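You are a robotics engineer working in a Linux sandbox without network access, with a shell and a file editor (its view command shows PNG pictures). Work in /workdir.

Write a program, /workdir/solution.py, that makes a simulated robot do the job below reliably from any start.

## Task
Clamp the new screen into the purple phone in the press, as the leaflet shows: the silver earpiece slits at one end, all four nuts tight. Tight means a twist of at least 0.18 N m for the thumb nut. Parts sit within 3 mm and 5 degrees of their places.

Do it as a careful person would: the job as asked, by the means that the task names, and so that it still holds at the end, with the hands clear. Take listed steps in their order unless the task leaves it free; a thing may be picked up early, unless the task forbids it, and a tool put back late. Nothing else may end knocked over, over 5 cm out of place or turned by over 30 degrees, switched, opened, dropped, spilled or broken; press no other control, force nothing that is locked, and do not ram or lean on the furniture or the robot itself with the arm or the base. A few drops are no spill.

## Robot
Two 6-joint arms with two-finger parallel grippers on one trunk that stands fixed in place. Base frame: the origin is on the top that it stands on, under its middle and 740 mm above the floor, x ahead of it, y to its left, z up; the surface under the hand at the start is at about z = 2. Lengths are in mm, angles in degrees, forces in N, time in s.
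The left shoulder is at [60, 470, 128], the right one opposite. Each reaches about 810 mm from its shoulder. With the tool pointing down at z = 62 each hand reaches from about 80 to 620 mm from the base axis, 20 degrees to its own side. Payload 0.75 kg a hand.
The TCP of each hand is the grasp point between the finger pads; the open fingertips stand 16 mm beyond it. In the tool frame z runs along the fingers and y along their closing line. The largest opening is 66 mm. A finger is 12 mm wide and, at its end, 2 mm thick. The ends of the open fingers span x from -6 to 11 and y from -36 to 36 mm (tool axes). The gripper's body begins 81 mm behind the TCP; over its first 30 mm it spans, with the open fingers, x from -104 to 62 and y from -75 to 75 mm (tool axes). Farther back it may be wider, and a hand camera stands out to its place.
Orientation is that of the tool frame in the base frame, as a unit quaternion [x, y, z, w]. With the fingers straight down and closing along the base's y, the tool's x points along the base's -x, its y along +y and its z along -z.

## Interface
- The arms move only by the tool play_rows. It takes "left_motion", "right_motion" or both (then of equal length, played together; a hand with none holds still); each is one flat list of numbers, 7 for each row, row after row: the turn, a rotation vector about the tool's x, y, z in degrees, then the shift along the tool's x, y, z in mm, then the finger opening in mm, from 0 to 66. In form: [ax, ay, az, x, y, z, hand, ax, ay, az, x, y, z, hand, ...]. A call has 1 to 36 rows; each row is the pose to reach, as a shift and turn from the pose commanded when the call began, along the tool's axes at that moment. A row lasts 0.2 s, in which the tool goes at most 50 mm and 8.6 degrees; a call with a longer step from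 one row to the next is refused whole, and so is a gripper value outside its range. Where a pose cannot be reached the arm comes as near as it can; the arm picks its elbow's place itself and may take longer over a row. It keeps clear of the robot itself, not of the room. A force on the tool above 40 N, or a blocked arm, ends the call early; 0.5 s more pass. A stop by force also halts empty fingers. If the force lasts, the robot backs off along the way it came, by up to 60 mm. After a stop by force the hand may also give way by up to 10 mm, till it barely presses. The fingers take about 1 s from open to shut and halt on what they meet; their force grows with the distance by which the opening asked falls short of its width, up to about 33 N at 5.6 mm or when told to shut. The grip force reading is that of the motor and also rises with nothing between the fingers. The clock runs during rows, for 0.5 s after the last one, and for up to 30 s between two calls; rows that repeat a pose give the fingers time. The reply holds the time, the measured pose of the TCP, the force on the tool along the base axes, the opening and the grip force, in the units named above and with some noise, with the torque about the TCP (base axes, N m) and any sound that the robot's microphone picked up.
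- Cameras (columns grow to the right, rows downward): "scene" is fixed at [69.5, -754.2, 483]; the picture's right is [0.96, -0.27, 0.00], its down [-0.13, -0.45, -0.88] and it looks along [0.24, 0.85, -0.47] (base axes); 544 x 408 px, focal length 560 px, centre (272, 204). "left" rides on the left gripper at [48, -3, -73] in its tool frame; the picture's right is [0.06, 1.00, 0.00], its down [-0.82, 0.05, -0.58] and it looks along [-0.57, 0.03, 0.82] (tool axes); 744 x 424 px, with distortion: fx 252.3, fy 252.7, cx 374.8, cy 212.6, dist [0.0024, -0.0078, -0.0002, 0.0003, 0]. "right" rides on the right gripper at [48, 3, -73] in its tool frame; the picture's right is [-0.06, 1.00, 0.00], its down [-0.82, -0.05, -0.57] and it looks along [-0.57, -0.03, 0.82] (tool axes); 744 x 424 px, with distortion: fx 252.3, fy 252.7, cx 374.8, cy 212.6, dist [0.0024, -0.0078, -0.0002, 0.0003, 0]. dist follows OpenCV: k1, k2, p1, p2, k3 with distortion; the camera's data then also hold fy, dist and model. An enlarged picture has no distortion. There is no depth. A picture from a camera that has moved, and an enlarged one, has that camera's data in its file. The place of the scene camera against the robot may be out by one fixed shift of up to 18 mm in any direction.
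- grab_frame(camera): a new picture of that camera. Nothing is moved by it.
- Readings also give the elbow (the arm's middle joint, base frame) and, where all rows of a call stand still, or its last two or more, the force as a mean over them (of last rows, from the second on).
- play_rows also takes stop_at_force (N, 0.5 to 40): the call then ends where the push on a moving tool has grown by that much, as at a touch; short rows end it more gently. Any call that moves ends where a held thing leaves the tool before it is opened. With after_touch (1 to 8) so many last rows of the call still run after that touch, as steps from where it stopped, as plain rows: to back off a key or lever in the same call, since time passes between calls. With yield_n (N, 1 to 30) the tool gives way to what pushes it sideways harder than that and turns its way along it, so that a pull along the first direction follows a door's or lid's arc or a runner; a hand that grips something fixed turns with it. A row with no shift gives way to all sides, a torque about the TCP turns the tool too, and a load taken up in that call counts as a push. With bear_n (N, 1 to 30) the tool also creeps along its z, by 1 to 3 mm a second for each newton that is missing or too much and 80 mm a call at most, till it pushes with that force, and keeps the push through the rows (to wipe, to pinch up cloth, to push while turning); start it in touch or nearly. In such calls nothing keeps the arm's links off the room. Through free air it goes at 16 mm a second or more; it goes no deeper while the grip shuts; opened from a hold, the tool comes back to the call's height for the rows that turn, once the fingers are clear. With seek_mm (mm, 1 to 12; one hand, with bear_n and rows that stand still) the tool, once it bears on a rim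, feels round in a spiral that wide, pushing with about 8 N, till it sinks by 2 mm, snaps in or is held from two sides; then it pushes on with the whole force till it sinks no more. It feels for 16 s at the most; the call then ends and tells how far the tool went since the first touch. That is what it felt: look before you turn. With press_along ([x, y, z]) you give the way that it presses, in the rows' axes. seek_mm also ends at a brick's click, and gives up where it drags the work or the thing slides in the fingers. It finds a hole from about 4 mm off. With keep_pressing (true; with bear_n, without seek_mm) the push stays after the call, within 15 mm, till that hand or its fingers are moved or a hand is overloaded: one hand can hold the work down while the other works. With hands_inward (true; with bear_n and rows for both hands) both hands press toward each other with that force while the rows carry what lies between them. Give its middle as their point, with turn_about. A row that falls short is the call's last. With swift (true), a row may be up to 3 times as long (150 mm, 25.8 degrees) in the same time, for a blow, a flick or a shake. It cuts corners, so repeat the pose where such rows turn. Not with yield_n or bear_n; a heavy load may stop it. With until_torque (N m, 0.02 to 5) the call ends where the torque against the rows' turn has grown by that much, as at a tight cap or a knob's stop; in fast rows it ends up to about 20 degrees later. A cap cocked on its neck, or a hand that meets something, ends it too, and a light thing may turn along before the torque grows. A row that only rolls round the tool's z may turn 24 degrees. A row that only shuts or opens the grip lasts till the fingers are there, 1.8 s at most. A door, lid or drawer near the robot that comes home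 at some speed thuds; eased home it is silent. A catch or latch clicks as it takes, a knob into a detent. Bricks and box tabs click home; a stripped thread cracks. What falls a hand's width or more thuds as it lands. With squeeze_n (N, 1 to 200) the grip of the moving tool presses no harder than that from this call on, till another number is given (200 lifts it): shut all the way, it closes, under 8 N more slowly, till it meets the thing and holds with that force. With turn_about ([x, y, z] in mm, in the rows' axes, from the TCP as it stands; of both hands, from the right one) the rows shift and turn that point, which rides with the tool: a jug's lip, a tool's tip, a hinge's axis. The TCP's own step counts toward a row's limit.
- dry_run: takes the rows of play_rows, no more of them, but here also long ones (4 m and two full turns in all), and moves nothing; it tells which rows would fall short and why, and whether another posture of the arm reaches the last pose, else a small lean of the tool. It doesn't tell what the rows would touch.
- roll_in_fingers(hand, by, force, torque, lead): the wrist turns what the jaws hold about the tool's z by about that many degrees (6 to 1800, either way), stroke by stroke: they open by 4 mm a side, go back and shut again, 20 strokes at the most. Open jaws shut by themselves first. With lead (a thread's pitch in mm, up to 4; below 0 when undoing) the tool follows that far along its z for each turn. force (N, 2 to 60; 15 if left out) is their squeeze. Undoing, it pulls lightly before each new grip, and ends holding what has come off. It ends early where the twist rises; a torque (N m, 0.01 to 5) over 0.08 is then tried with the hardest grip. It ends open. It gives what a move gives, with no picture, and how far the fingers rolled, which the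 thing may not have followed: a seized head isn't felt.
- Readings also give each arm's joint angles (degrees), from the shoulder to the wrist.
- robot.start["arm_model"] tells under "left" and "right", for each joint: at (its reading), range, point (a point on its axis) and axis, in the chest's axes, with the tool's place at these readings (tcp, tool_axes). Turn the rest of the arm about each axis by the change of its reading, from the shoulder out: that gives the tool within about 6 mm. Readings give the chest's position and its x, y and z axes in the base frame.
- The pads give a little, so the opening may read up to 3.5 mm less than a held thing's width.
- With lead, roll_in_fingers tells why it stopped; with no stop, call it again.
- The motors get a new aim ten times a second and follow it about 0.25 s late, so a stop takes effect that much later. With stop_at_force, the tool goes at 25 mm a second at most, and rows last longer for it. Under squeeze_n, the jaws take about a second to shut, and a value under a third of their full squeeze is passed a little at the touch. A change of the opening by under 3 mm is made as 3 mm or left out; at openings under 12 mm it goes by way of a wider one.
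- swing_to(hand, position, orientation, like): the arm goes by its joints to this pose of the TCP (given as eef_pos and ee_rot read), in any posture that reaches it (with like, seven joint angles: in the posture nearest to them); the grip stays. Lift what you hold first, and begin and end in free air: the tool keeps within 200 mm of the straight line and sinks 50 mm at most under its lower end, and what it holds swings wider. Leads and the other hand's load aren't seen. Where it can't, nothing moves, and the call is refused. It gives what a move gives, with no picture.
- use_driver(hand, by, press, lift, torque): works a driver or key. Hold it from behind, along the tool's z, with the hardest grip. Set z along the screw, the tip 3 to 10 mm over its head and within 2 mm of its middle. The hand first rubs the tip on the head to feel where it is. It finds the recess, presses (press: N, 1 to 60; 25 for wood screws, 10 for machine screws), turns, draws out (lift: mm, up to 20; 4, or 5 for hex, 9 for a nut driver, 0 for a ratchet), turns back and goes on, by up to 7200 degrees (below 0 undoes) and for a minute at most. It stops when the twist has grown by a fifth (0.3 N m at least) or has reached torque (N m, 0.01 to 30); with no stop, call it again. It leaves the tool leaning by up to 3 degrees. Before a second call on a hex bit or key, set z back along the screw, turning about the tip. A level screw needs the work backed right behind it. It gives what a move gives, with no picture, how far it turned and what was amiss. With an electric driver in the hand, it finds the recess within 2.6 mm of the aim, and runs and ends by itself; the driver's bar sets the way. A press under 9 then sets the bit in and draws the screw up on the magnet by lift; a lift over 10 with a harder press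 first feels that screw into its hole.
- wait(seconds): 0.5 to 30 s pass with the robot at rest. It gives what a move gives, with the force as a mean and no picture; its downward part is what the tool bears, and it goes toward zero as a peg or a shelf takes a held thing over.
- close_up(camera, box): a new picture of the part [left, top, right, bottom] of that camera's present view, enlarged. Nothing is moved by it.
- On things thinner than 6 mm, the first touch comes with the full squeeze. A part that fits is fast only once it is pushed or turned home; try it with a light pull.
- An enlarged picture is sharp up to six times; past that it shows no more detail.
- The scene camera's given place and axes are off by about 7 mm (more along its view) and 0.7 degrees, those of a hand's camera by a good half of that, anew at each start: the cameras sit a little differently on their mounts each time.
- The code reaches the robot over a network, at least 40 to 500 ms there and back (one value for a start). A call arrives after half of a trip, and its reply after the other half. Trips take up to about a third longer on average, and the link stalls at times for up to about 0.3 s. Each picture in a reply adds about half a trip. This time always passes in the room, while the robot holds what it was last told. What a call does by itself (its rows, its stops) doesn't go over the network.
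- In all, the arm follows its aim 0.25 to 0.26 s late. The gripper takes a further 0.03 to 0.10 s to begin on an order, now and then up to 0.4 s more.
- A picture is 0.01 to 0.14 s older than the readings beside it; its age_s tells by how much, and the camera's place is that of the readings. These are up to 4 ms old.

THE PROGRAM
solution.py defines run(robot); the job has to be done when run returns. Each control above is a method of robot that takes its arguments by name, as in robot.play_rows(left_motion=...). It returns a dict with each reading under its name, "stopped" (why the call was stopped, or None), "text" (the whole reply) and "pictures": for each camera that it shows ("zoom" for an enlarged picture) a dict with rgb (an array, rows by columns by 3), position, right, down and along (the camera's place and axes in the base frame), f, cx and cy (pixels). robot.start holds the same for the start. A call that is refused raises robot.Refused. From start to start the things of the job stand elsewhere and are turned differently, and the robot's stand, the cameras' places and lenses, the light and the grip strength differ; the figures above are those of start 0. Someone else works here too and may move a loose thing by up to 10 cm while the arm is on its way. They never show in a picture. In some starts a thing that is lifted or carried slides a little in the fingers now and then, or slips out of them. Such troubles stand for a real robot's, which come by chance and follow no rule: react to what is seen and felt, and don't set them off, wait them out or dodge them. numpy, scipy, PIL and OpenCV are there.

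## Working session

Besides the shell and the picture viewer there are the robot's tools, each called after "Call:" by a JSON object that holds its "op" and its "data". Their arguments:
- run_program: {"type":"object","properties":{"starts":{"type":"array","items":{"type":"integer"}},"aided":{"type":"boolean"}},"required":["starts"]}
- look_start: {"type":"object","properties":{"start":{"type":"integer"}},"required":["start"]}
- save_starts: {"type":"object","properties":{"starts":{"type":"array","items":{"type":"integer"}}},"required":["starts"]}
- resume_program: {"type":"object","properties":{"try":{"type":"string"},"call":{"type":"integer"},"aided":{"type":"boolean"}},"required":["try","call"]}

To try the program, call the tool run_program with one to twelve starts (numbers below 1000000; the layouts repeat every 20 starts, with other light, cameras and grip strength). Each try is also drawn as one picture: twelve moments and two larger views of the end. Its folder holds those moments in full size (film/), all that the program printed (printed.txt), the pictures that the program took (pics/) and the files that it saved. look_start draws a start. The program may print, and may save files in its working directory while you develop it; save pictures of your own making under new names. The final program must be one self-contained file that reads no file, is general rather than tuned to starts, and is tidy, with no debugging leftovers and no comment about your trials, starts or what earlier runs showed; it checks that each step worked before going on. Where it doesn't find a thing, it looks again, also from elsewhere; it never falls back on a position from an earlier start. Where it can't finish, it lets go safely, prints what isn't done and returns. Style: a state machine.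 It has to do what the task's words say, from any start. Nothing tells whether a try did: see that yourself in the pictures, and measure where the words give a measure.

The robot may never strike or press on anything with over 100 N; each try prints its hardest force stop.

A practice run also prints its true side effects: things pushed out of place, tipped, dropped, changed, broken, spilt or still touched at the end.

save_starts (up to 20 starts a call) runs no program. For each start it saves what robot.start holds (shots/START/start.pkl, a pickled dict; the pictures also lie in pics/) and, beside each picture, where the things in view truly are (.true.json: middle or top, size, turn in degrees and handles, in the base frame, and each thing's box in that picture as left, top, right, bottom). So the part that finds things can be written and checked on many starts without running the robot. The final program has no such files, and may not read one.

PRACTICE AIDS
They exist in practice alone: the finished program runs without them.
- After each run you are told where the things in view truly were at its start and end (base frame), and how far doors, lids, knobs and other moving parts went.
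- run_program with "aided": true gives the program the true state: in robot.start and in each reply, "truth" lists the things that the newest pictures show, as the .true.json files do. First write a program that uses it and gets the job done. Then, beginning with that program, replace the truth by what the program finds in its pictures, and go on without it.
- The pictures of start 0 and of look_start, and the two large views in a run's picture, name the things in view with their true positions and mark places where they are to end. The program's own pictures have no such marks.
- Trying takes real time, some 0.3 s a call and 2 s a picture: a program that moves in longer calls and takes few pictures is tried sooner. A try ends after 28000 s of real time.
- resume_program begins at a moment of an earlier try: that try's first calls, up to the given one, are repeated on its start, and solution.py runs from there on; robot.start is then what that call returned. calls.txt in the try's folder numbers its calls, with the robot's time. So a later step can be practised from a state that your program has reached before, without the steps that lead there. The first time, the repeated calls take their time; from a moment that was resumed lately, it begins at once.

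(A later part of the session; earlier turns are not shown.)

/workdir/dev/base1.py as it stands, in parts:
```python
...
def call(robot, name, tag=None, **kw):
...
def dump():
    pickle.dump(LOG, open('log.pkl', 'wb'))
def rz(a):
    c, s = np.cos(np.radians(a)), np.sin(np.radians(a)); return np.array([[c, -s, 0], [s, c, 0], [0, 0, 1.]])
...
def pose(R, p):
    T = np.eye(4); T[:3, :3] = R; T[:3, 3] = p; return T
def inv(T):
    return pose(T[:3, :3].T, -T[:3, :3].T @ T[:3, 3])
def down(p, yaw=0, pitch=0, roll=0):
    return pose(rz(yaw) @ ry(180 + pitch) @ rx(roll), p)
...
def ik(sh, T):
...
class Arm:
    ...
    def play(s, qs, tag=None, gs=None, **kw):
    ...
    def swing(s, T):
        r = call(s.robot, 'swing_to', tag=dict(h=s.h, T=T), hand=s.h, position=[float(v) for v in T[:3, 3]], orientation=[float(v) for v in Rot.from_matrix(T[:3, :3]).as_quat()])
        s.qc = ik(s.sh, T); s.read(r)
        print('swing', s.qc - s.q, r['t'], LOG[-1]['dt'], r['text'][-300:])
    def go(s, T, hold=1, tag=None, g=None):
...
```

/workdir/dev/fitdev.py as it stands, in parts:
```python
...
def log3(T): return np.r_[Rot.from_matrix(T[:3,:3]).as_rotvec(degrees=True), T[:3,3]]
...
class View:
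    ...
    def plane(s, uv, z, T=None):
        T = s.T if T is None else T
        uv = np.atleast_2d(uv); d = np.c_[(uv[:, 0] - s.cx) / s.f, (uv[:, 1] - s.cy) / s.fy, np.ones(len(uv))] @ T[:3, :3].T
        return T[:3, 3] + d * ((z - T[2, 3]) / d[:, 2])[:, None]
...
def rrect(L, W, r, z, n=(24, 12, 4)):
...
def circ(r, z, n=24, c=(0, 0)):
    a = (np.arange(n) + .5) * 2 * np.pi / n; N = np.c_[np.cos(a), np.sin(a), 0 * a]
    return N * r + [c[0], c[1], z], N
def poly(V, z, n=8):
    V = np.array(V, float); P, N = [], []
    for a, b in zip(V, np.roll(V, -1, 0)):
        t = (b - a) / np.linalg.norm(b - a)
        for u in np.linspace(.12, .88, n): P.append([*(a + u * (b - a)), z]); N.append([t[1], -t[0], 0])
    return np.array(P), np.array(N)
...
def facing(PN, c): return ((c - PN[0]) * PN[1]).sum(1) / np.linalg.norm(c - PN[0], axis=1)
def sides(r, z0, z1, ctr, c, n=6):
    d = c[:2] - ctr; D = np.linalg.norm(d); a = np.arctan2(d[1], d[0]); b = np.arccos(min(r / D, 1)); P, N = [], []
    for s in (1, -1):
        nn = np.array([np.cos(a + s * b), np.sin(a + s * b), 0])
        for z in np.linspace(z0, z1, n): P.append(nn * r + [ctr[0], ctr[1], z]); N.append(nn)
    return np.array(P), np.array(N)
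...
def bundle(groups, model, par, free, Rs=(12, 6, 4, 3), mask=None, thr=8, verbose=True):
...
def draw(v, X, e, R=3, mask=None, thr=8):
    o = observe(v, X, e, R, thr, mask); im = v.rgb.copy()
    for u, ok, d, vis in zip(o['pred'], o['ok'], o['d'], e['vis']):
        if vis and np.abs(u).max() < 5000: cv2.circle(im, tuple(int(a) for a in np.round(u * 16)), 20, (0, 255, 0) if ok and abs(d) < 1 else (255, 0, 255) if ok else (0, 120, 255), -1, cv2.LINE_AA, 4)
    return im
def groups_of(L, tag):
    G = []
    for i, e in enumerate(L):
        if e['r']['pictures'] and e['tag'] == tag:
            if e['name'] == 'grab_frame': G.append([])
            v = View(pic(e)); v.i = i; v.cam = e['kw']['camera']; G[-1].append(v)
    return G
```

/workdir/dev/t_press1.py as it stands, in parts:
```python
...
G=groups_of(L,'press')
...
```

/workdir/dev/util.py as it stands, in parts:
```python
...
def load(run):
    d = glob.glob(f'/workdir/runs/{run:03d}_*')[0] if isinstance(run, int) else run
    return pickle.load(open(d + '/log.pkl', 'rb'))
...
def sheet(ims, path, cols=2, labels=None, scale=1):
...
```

View /workdir/tmp/a.png

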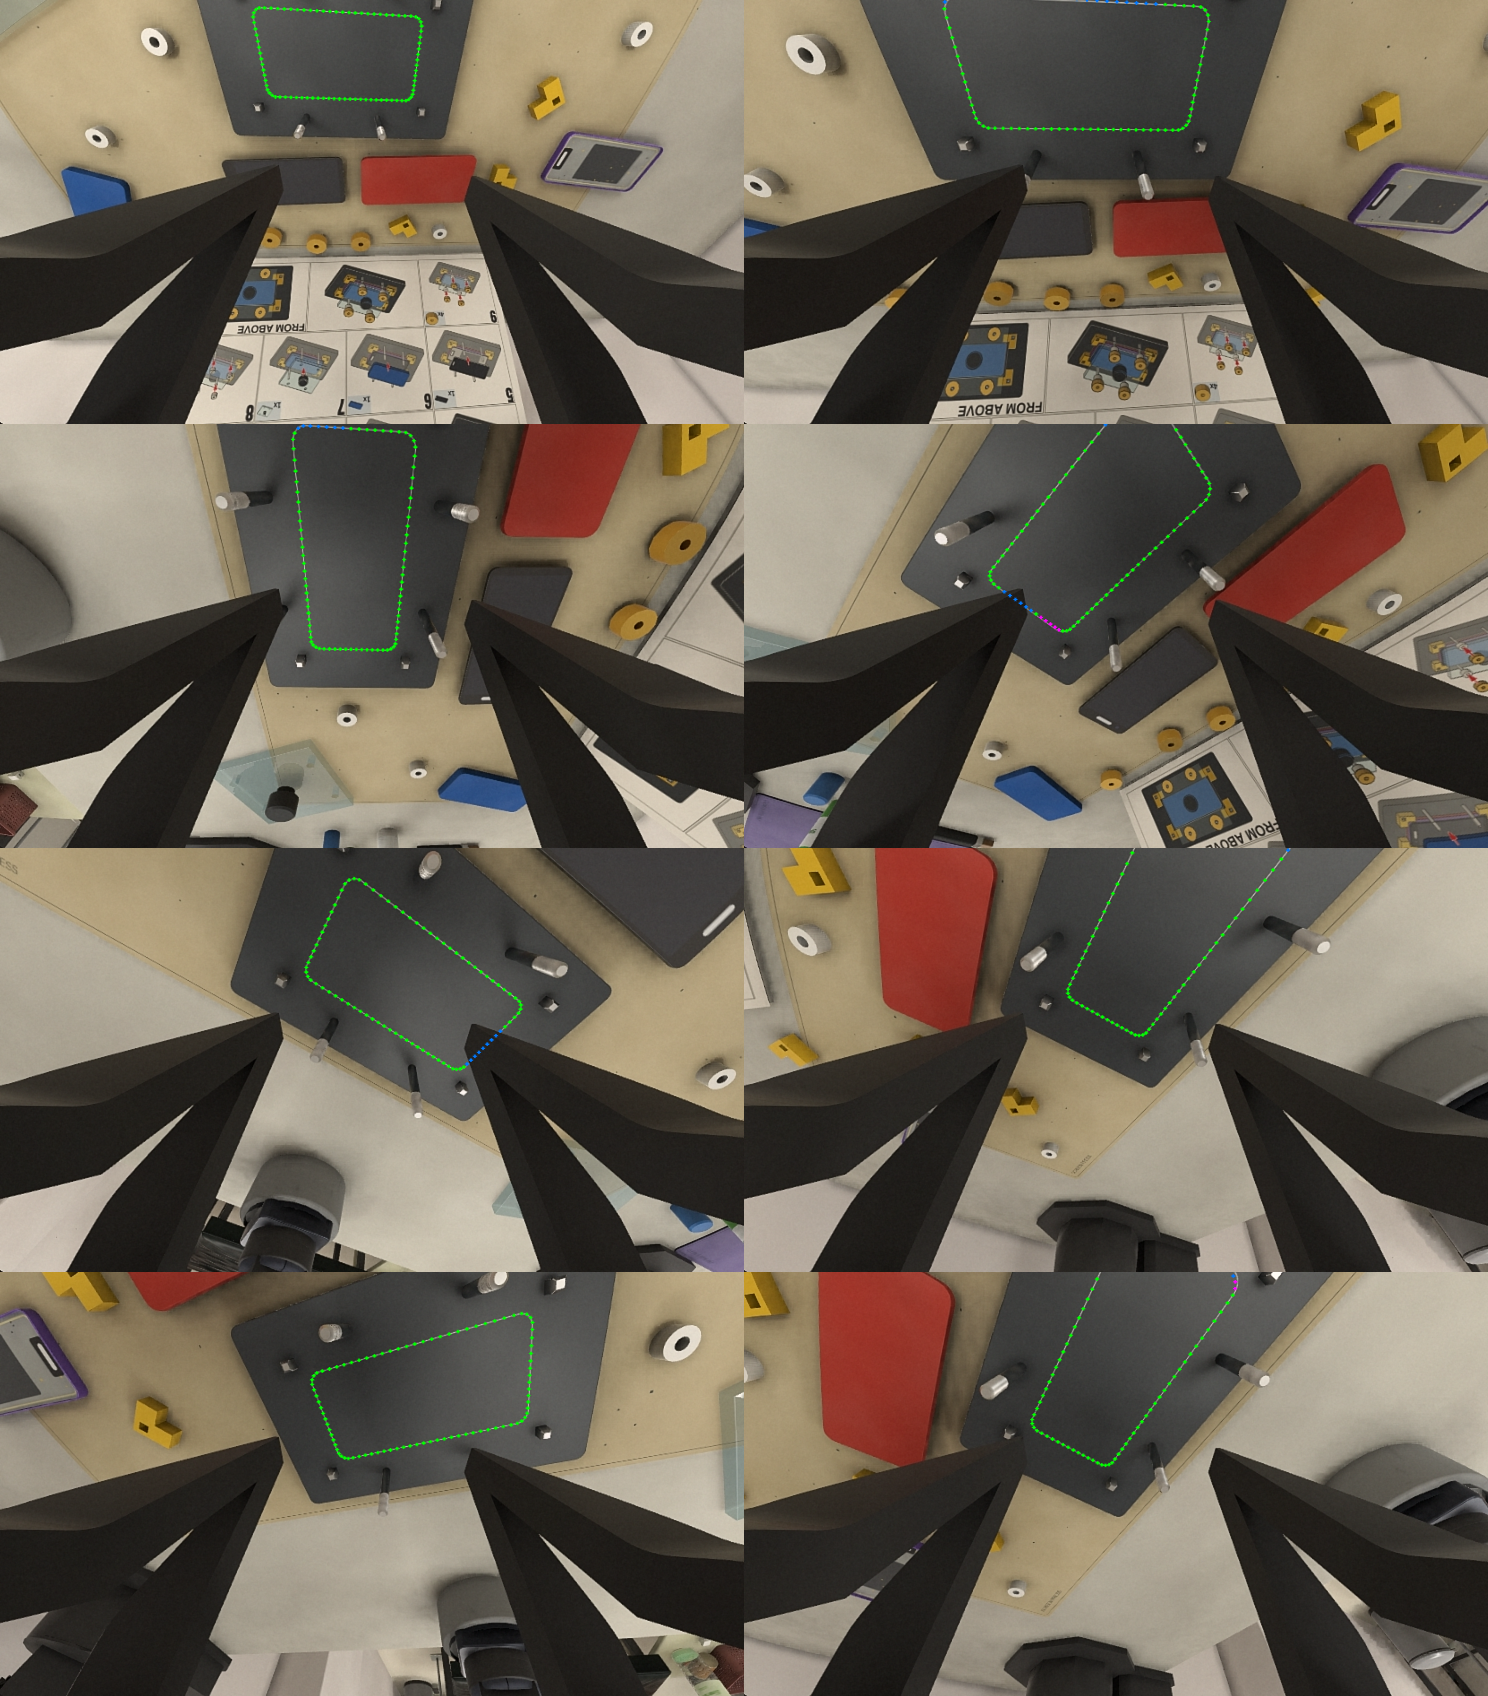

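```bash
cd /workdir/dev; cat > t_press2.py <<'EOF'
from t_press1 import *
Xs,par=pickle.load(open('../tmp/press1.pkl','rb'))
k=126/127
for X in Xs: X[:3,3]*=k
def tri(obs):
    A=np.zeros((3,3));b=np.zeros(3)
    for gi,uv in obs:
        v=G[gi][0];T=inv(Xs[gi]);d=T[:3,:3]@np.array([(uv[0]-v.cx)/v.f,(uv[1]-v.cy)/v.fy,1]);d/=np.linalg.norm(d)
        M=np.eye(3)-np.outer(d,d);A+=M;b+=M@T[:3,3]
    return np.linalg.solve(A,b)
if __name__=='__main__':
  for gi,uv,z in [(2,(270,687-424),0),(2,(435,687-424),0),(2,(350,688-424),0),(2,(220,6),0),(2,(488,6),0),(2,(300,662-424),9),(2,(405,662-424),9),(2,(268,499-424),0),(2,(438,508-424),0),(2,(424,613-424),0),(0,(258,107),9),(0,(421,112),9)]:
    print(gi,uv,G[gi][0].plane(np.array(uv),z,inv(Xs[gi])))
  print(tri([(2,(222,502-424)),(3,(941-744,539-424))]),tri([(2,(472,513-424)),(3,(1218-744,584-424))]))
EOF
python3 t_press2.py
```

```text
2 (270, 263) [[-99.76  65.44   0.  ]]
2 (435, 263) [[-98.26 -66.36   0.  ]]
2 (350, 264) [[-100.1     2.68    0.  ]]
2 (220, 6) [[58.81 63.02  0.  ]]
2 (488, 6) [[ 65.66 -64.36   0.  ]]
2 (300, 238) [[-68.32  37.08   9.  ]]
2 (405, 238) [[-67.   -36.96   9.  ]]
2 (268, 75) [[31.2  45.54  0.  ]]
2 (438, 84) [[ 31.08 -45.86   0.  ]]
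2 (424, 189) [[-32.43 -47.49   0.  ]]
0 (258, 107) [[-70.04 -36.71   9.  ]]
0 (421, 112) [[ 70.19 -37.09   9.  ]]
[ 33.58   8.35 154.79] [ 32.28 -47.    46.72]
```

```bash
cd /workdir/dev; cat > t_press3.py <<'EOF'
from t_press2 import *
def m1(p,c):
    es=[E(rrect(p['Lo'],p['Wo'],p['ro'],0),1,name='line')]
    PN=rrect(p['L'],p['W'],p['r'],p['zt'],(30,20,3)); es.append(E(PN,0,-LUM,facing(PN,c)<-0.05,name='base'))
    PN=rrect(p['Lb'],p['Wb'],p['r'],-p['H'],(30,20,3)); es.append(E(PN,0,-LUM,facing(PN,c)>0.05,name='foot'))
    for sx in (1,-1):
        for sy in (1,-1):
            b=np.array([sx*p['bx'],sy*p['by']])
            es.append(E(circ(p['br0'],p['bh'],12,b),2,name='tip'))
            PN=sides(p['br'],p['bh']-14,p['bh']-4,b,c); es.append(E(PN,2,T=np.tile([0,0,1.],(len(PN[0]),1)),name='thread'))
            s=p['ps']; q=np.array([sx*p['px'],sy*p['py']])
            es.append(E(poly(q+np.array([[-s,-s],[s,-s],[s,s],[-s,s]])/2,p['ph'],3),2,name='peg'))
    return cat(es)
if __name__=='__main__':
  par=dict(Lo=126,Wo=60,ro=7,L=200,W=130,r=6,zt=0,Lb=200,Wb=130,H=14,bx=32,by=46,bh=46.5,br0=1.8,br=3,px=70,py=37,ph=9,ps=3.5)
  groups=[[X,vs] for X,vs in zip(Xs,G)]
  par=bundle(groups,m1,par,['L','W','r','bx','by','bh','px','py','ph'],Rs=(15,10,6),mask=finger)
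  par=bundle(groups,m1,par,['Wo','ro','L','W','r','bx','by','bh','px','py','ph','ps','br','br0','zu','zv'],Rs=(6,4,3,3),mask=finger)
  pickle.dump(([g[0] for g in groups],par),open('../tmp/press3.pkl','wb'))
  for X,vs in groups: print(log3(vs[0].T@X))
  sheet([draw(groups[a][1][b],groups[a][0],m1(par,inv(groups[a][0])[:3,3]),3,finger) for a,b in [(2,0),(2,1),(1,4),(3,3),(4,0),(4,2),(6,3),(6,0)]],'../tmp/a.png')
EOF
time python3 t_press3.py
```

```text
15 6626 med 0.272 inl 0.8 {'L': 199.509, 'W': 129.588, 'r': 6.048, 'bx': 32.18, 'by': 46.242, 'bh': 46.997, 'px': 70.923, 'py': 37.889, 'ph': 9.186}
10 6582 med 0.227 inl 0.83 {'L': 199.534, 'W': 129.613, 'r': 6.079, 'bx': 32.186, 'by': 46.255, 'bh': 47.327, 'px': 70.953, 'py': 37.915, 'ph': 9.075}
6 6515 med 0.213 inl 0.86 {'L': 199.537, 'W': 129.634, 'r': 6.098, 'bx': 32.194, 'by': 46.268, 'bh': 47.786, 'px': 70.955, 'py': 37.924, 'ph': 9.038}
6 6521 med 0.194 inl 0.91 {'Wo': 59.913, 'ro': 6.973, 'L': 199.462, 'W': 129.541, 'r': 6.09, 'bx': 32.182, 'by': 46.257, 'bh': 49.254, 'px': 71.037, 'py': 37.923, 'ph': 8.807, 'ps': 3.778, 'br': 3.018, 'br0': 1.906, 'zu': -0.053, 'zv': -0.171}
4 6547 med 0.175 inl 0.94 {'Wo': 59.894, 'ro': 6.954, 'L': 199.455, 'W': 129.525, 'r': 6.061, 'bx': 32.163, 'by': 46.234, 'bh': 49.697, 'px': 71.019, 'py': 37.914, 'ph': 8.818, 'ps': 3.797, 'br': 3.02, 'br0': 1.984, 'zu': -0.031, 'zv': -0.148}
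3 6532 med 0.165 inl 0.95 {'Wo': 59.89, 'ro': 6.947, 'L': 199.459, 'W': 129.525, 'r': 6.04, 'bx': 32.159, 'by': 46.229, 'bh': 49.743, 'px': 71.015, 'py': 37.911, 'ph': 8.83, 'ps': 3.806, 'br': 3.021, 'br0': 1.987, 'zu': -0.023, 'zv': -0.137}
3 6529 med 0.166 inl 0.95 {'Wo': 59.889, 'ro': 6.945, 'L': 199.46, 'W': 129.526, 'r': 6.03, 'bx': 32.157, 'by': 46.226, 'bh': 49.764, 'px': 71.013, 'py': 37.909, 'ph': 8.836, 'ps': 3.81, 'br': 3.022, 'br0': 1.989, 'zu': -0.02, 'zv': -0.137}
[ -1.93   4.01  90.71 237.97  12.67  33.76]
[ -1.89   3.93  91.42 239.34  17.1   33.86]
[ -1.9    4.63  91.35 239.81  18.77  32.89]
[ -1.85   4.38  91.36 238.89  18.45  32.46]
[ -1.57   4.75  91.5  240.75  18.08  33.43]
[ -1.36   4.4   91.47 240.57  16.33  33.96]
[ -1.53   4.65  91.4  240.89  16.59  33.82]
[ -1.44   4.32  91.71 242.22  17.16  34.57]
real	0m14.205s
user	0m14.037s
sys	0m0.258s
```

View /workdir/tmp/a.png

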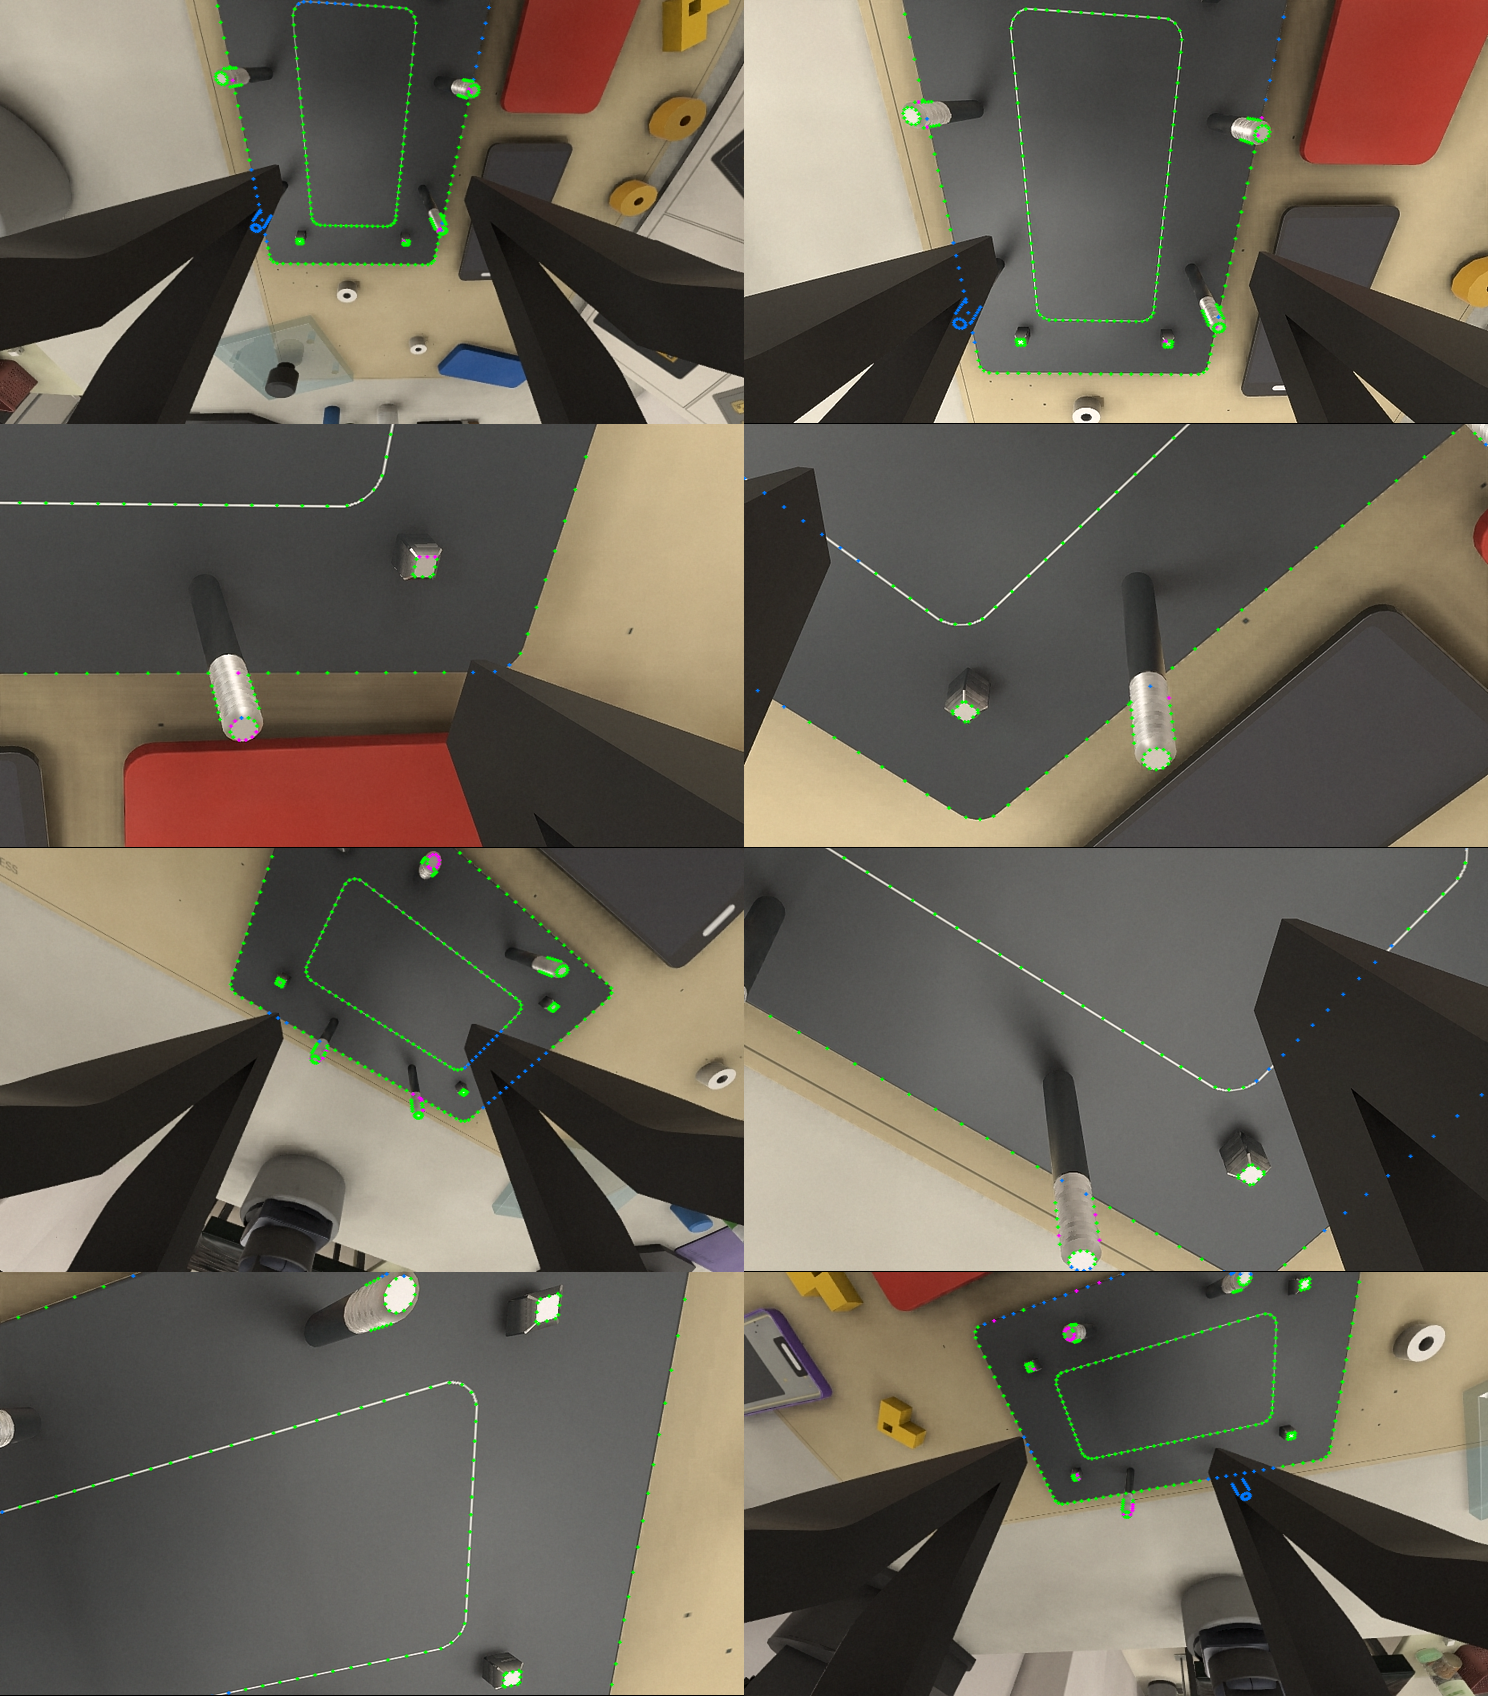

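```bash
cd /workdir/dev; cat > t_press4.py <<'EOF'
from t_press3 import *
Xs,par=pickle.load(open('../tmp/press3.pkl','rb'))
L6=load(6)
G6=groups_of(L6,'db')
W=pose(Rot.from_rotvec([-1.9,4.5,91.35],degrees=True).as_matrix(),[239.8,18.5,33])
out=[]
for vs in G6:
    g=[[inv(vs[0].T)@W,vs]]
    bundle(g,m1,par,[],Rs=(10,5,3,3),mask=finger,verbose=False)
    W=vs[0].T@g[0][0]
    out.append((vs[0].T,g[0][0]))
    print(log3(inv(W)@vs[0].T)[3:],(Rot.from_matrix(W[:3,:3]@rz(-91.4))).as_rotvec(degrees=True),W[:3,3])
pickle.dump(out,open('../tmp/db.pkl','wb'))
EOF
python3 t_press4.py
```

```text
[ 86.83   2.9  170.31] [-4.02  1.42  0.02] [240.92  17.33  35.52]
[ 89.31 -14.4  168.34] [-4.06  1.26 -0.01] [240.93  16.99  35.83]
[ 84.59  25.27 159.9 ] [-3.99  1.59  0.25] [241.15  18.61  35.12]
[ 90.32 -15.1  170.26] [-4.05  1.32 -0.06] [240.98  16.76  35.72]
[ 89.04 -14.64 168.51] [-4.06  1.26 -0.02] [241.06  16.83  35.66]
[ 87.13  -9.43 167.52] [-4.07  1.33  0.01] [241.02  17.01  35.71]
[ 85.69  -3.31 162.95] [-4.06  1.38  0.06] [241.12  17.24  35.4 ]
[ 85.74   1.63 161.89] [-4.06  1.41  0.06] [241.    17.78  35.34]
[ 86.     6.78 160.99] [-4.03  1.41  0.14] [241.32  17.9   35.46]
[ 86.54  12.27 160.7 ] [-4.02  1.47  0.18] [241.23  18.07  35.51]
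[ 86.19  17.6  159.49] [-3.98  1.5   0.23] [241.18  18.35  35.28]
[ 86.06  23.64 159.31] [-3.97  1.6   0.25] [241.06  18.58  35.43]
[ 85.85  22.89 161.8 ] [-3.95  1.6   0.22] [241.29  18.55  35.33]
[ 86.76  18.49 165.02] [-3.98  1.54  0.19] [240.94  18.43  35.16]
[ 87.3   13.29 165.24] [-3.97  1.49  0.18] [241.1   18.06  35.53]
[ 86.78   8.   165.89] [-4.04  1.49  0.1 ] [240.85  17.96  35.22]
[ 87.     1.75 166.11] [-4.03  1.4   0.05] [240.96  17.52  35.25]
[ 88.03  -3.71 167.35] [-4.05  1.41  0.02] [241.14  17.2   35.38]
[ 88.62  -8.27 167.5 ] [-4.03  1.32 -0.01] [241.2   17.26  35.54]
[ 89.68 -14.56 168.72] [-4.04  1.3  -0.01] [241.18  17.03  35.88]
[ 89.5  -15.01 168.86] [-4.04  1.26 -0.02] [241.13  17.    35.92]
[ 89.37 -15.39 168.98] [-4.04  1.22 -0.02] [241.14  16.82  35.68]
[ 89.17 -15.56 169.09] [-4.07  1.26 -0.02] [241.14  16.83  35.62]
```

```bash
cd /workdir; cat dev/base1.py > solution.py; cat >> solution.py <<'EOF'
def run(robot):
    L, R = Arm(robot, 'left'), Arm(robot, 'right')
    th = {t['name']: t for t in robot.start['truth']}
    C = (np.array(th['base pad']['centre']) + th['new screen']['centre']) / 2 - [127, 22, -4]
    def frame(h, tag=None):
        return call(robot, 'grab_frame', tag=tag, camera=h)['pictures'][h]
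    try:
        R.swing(down([280, -330, 230], 30))
        for A, s in ((L, 1), (R, -1)):
            A.swing(down([280, 330 * s, 230], -30 * s))
            for x, y, z, dy, pitch in [(280, 330, 230, 0, 0), (150, 300, 200, 20, 0), (150, 280, 110, -10, 0), (270, 270, 100, 0, 0), (400, 280, 130, 10, 0), (390, 140, 130, -10, 0), (390, 110, 230, 0, -10), (300, 100, 130, 0, 0), (200, 130, 130, 0, 0), (230, 60, 140, 0, -15), (240, 60, 220, 30, 10), (300, 40, 140, 150, 0)]:
                p = np.array([x, y * s, z]); yaw = np.degrees(np.arctan2(C[1] - p[1], C[0] - p[0])) + dy * s
                if np.hypot(*(p - C)[:2]) < 100: yaw = -90 * s + dy * s
                q0 = np.degrees(np.arctan2(p[1] - 470 * s, p[0] - 60))
                if abs((yaw - q0 + 180) % 360 - 180) > 160: yaw = q0 - 160 * s
                T = down(p, yaw, pitch); q = ik(A.sh, T)
                if q is None or q[4] > 120: continue
                A.go(T, hold=1)
                A.play([A.q + [0, -1, -0.6, 0, 0, 0]])
                frame(A.h, 'cal')
            A.go(down([280, 330 * s, 130], -30 * s))
            for g in (66, 30):
                A.g = g; A.play([A.qc] * 2)
                frame(A.h, 'fingers')
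                call(robot, 'close_up', tag='fingers', camera=A.h, box=[250, 130, 500, 272])
            A.go(down([280, 330 * s, 230], -30 * s), g=66)
        L.go(down([250, 150, 150], -60))
        q0 = L.qc.copy(); dq = np.array([1, 1, -1.5, 1, 1, 1])
        for k in range(4):
            L.play([q0 - 2 * dq] * 2 + [q0] * 2, 'rep')
        for k in range(14):
            L.play([q0 + 0.12 * k * dq], 'ramp')
    finally:
        dump()
EOF
```

```text
(no output)
```

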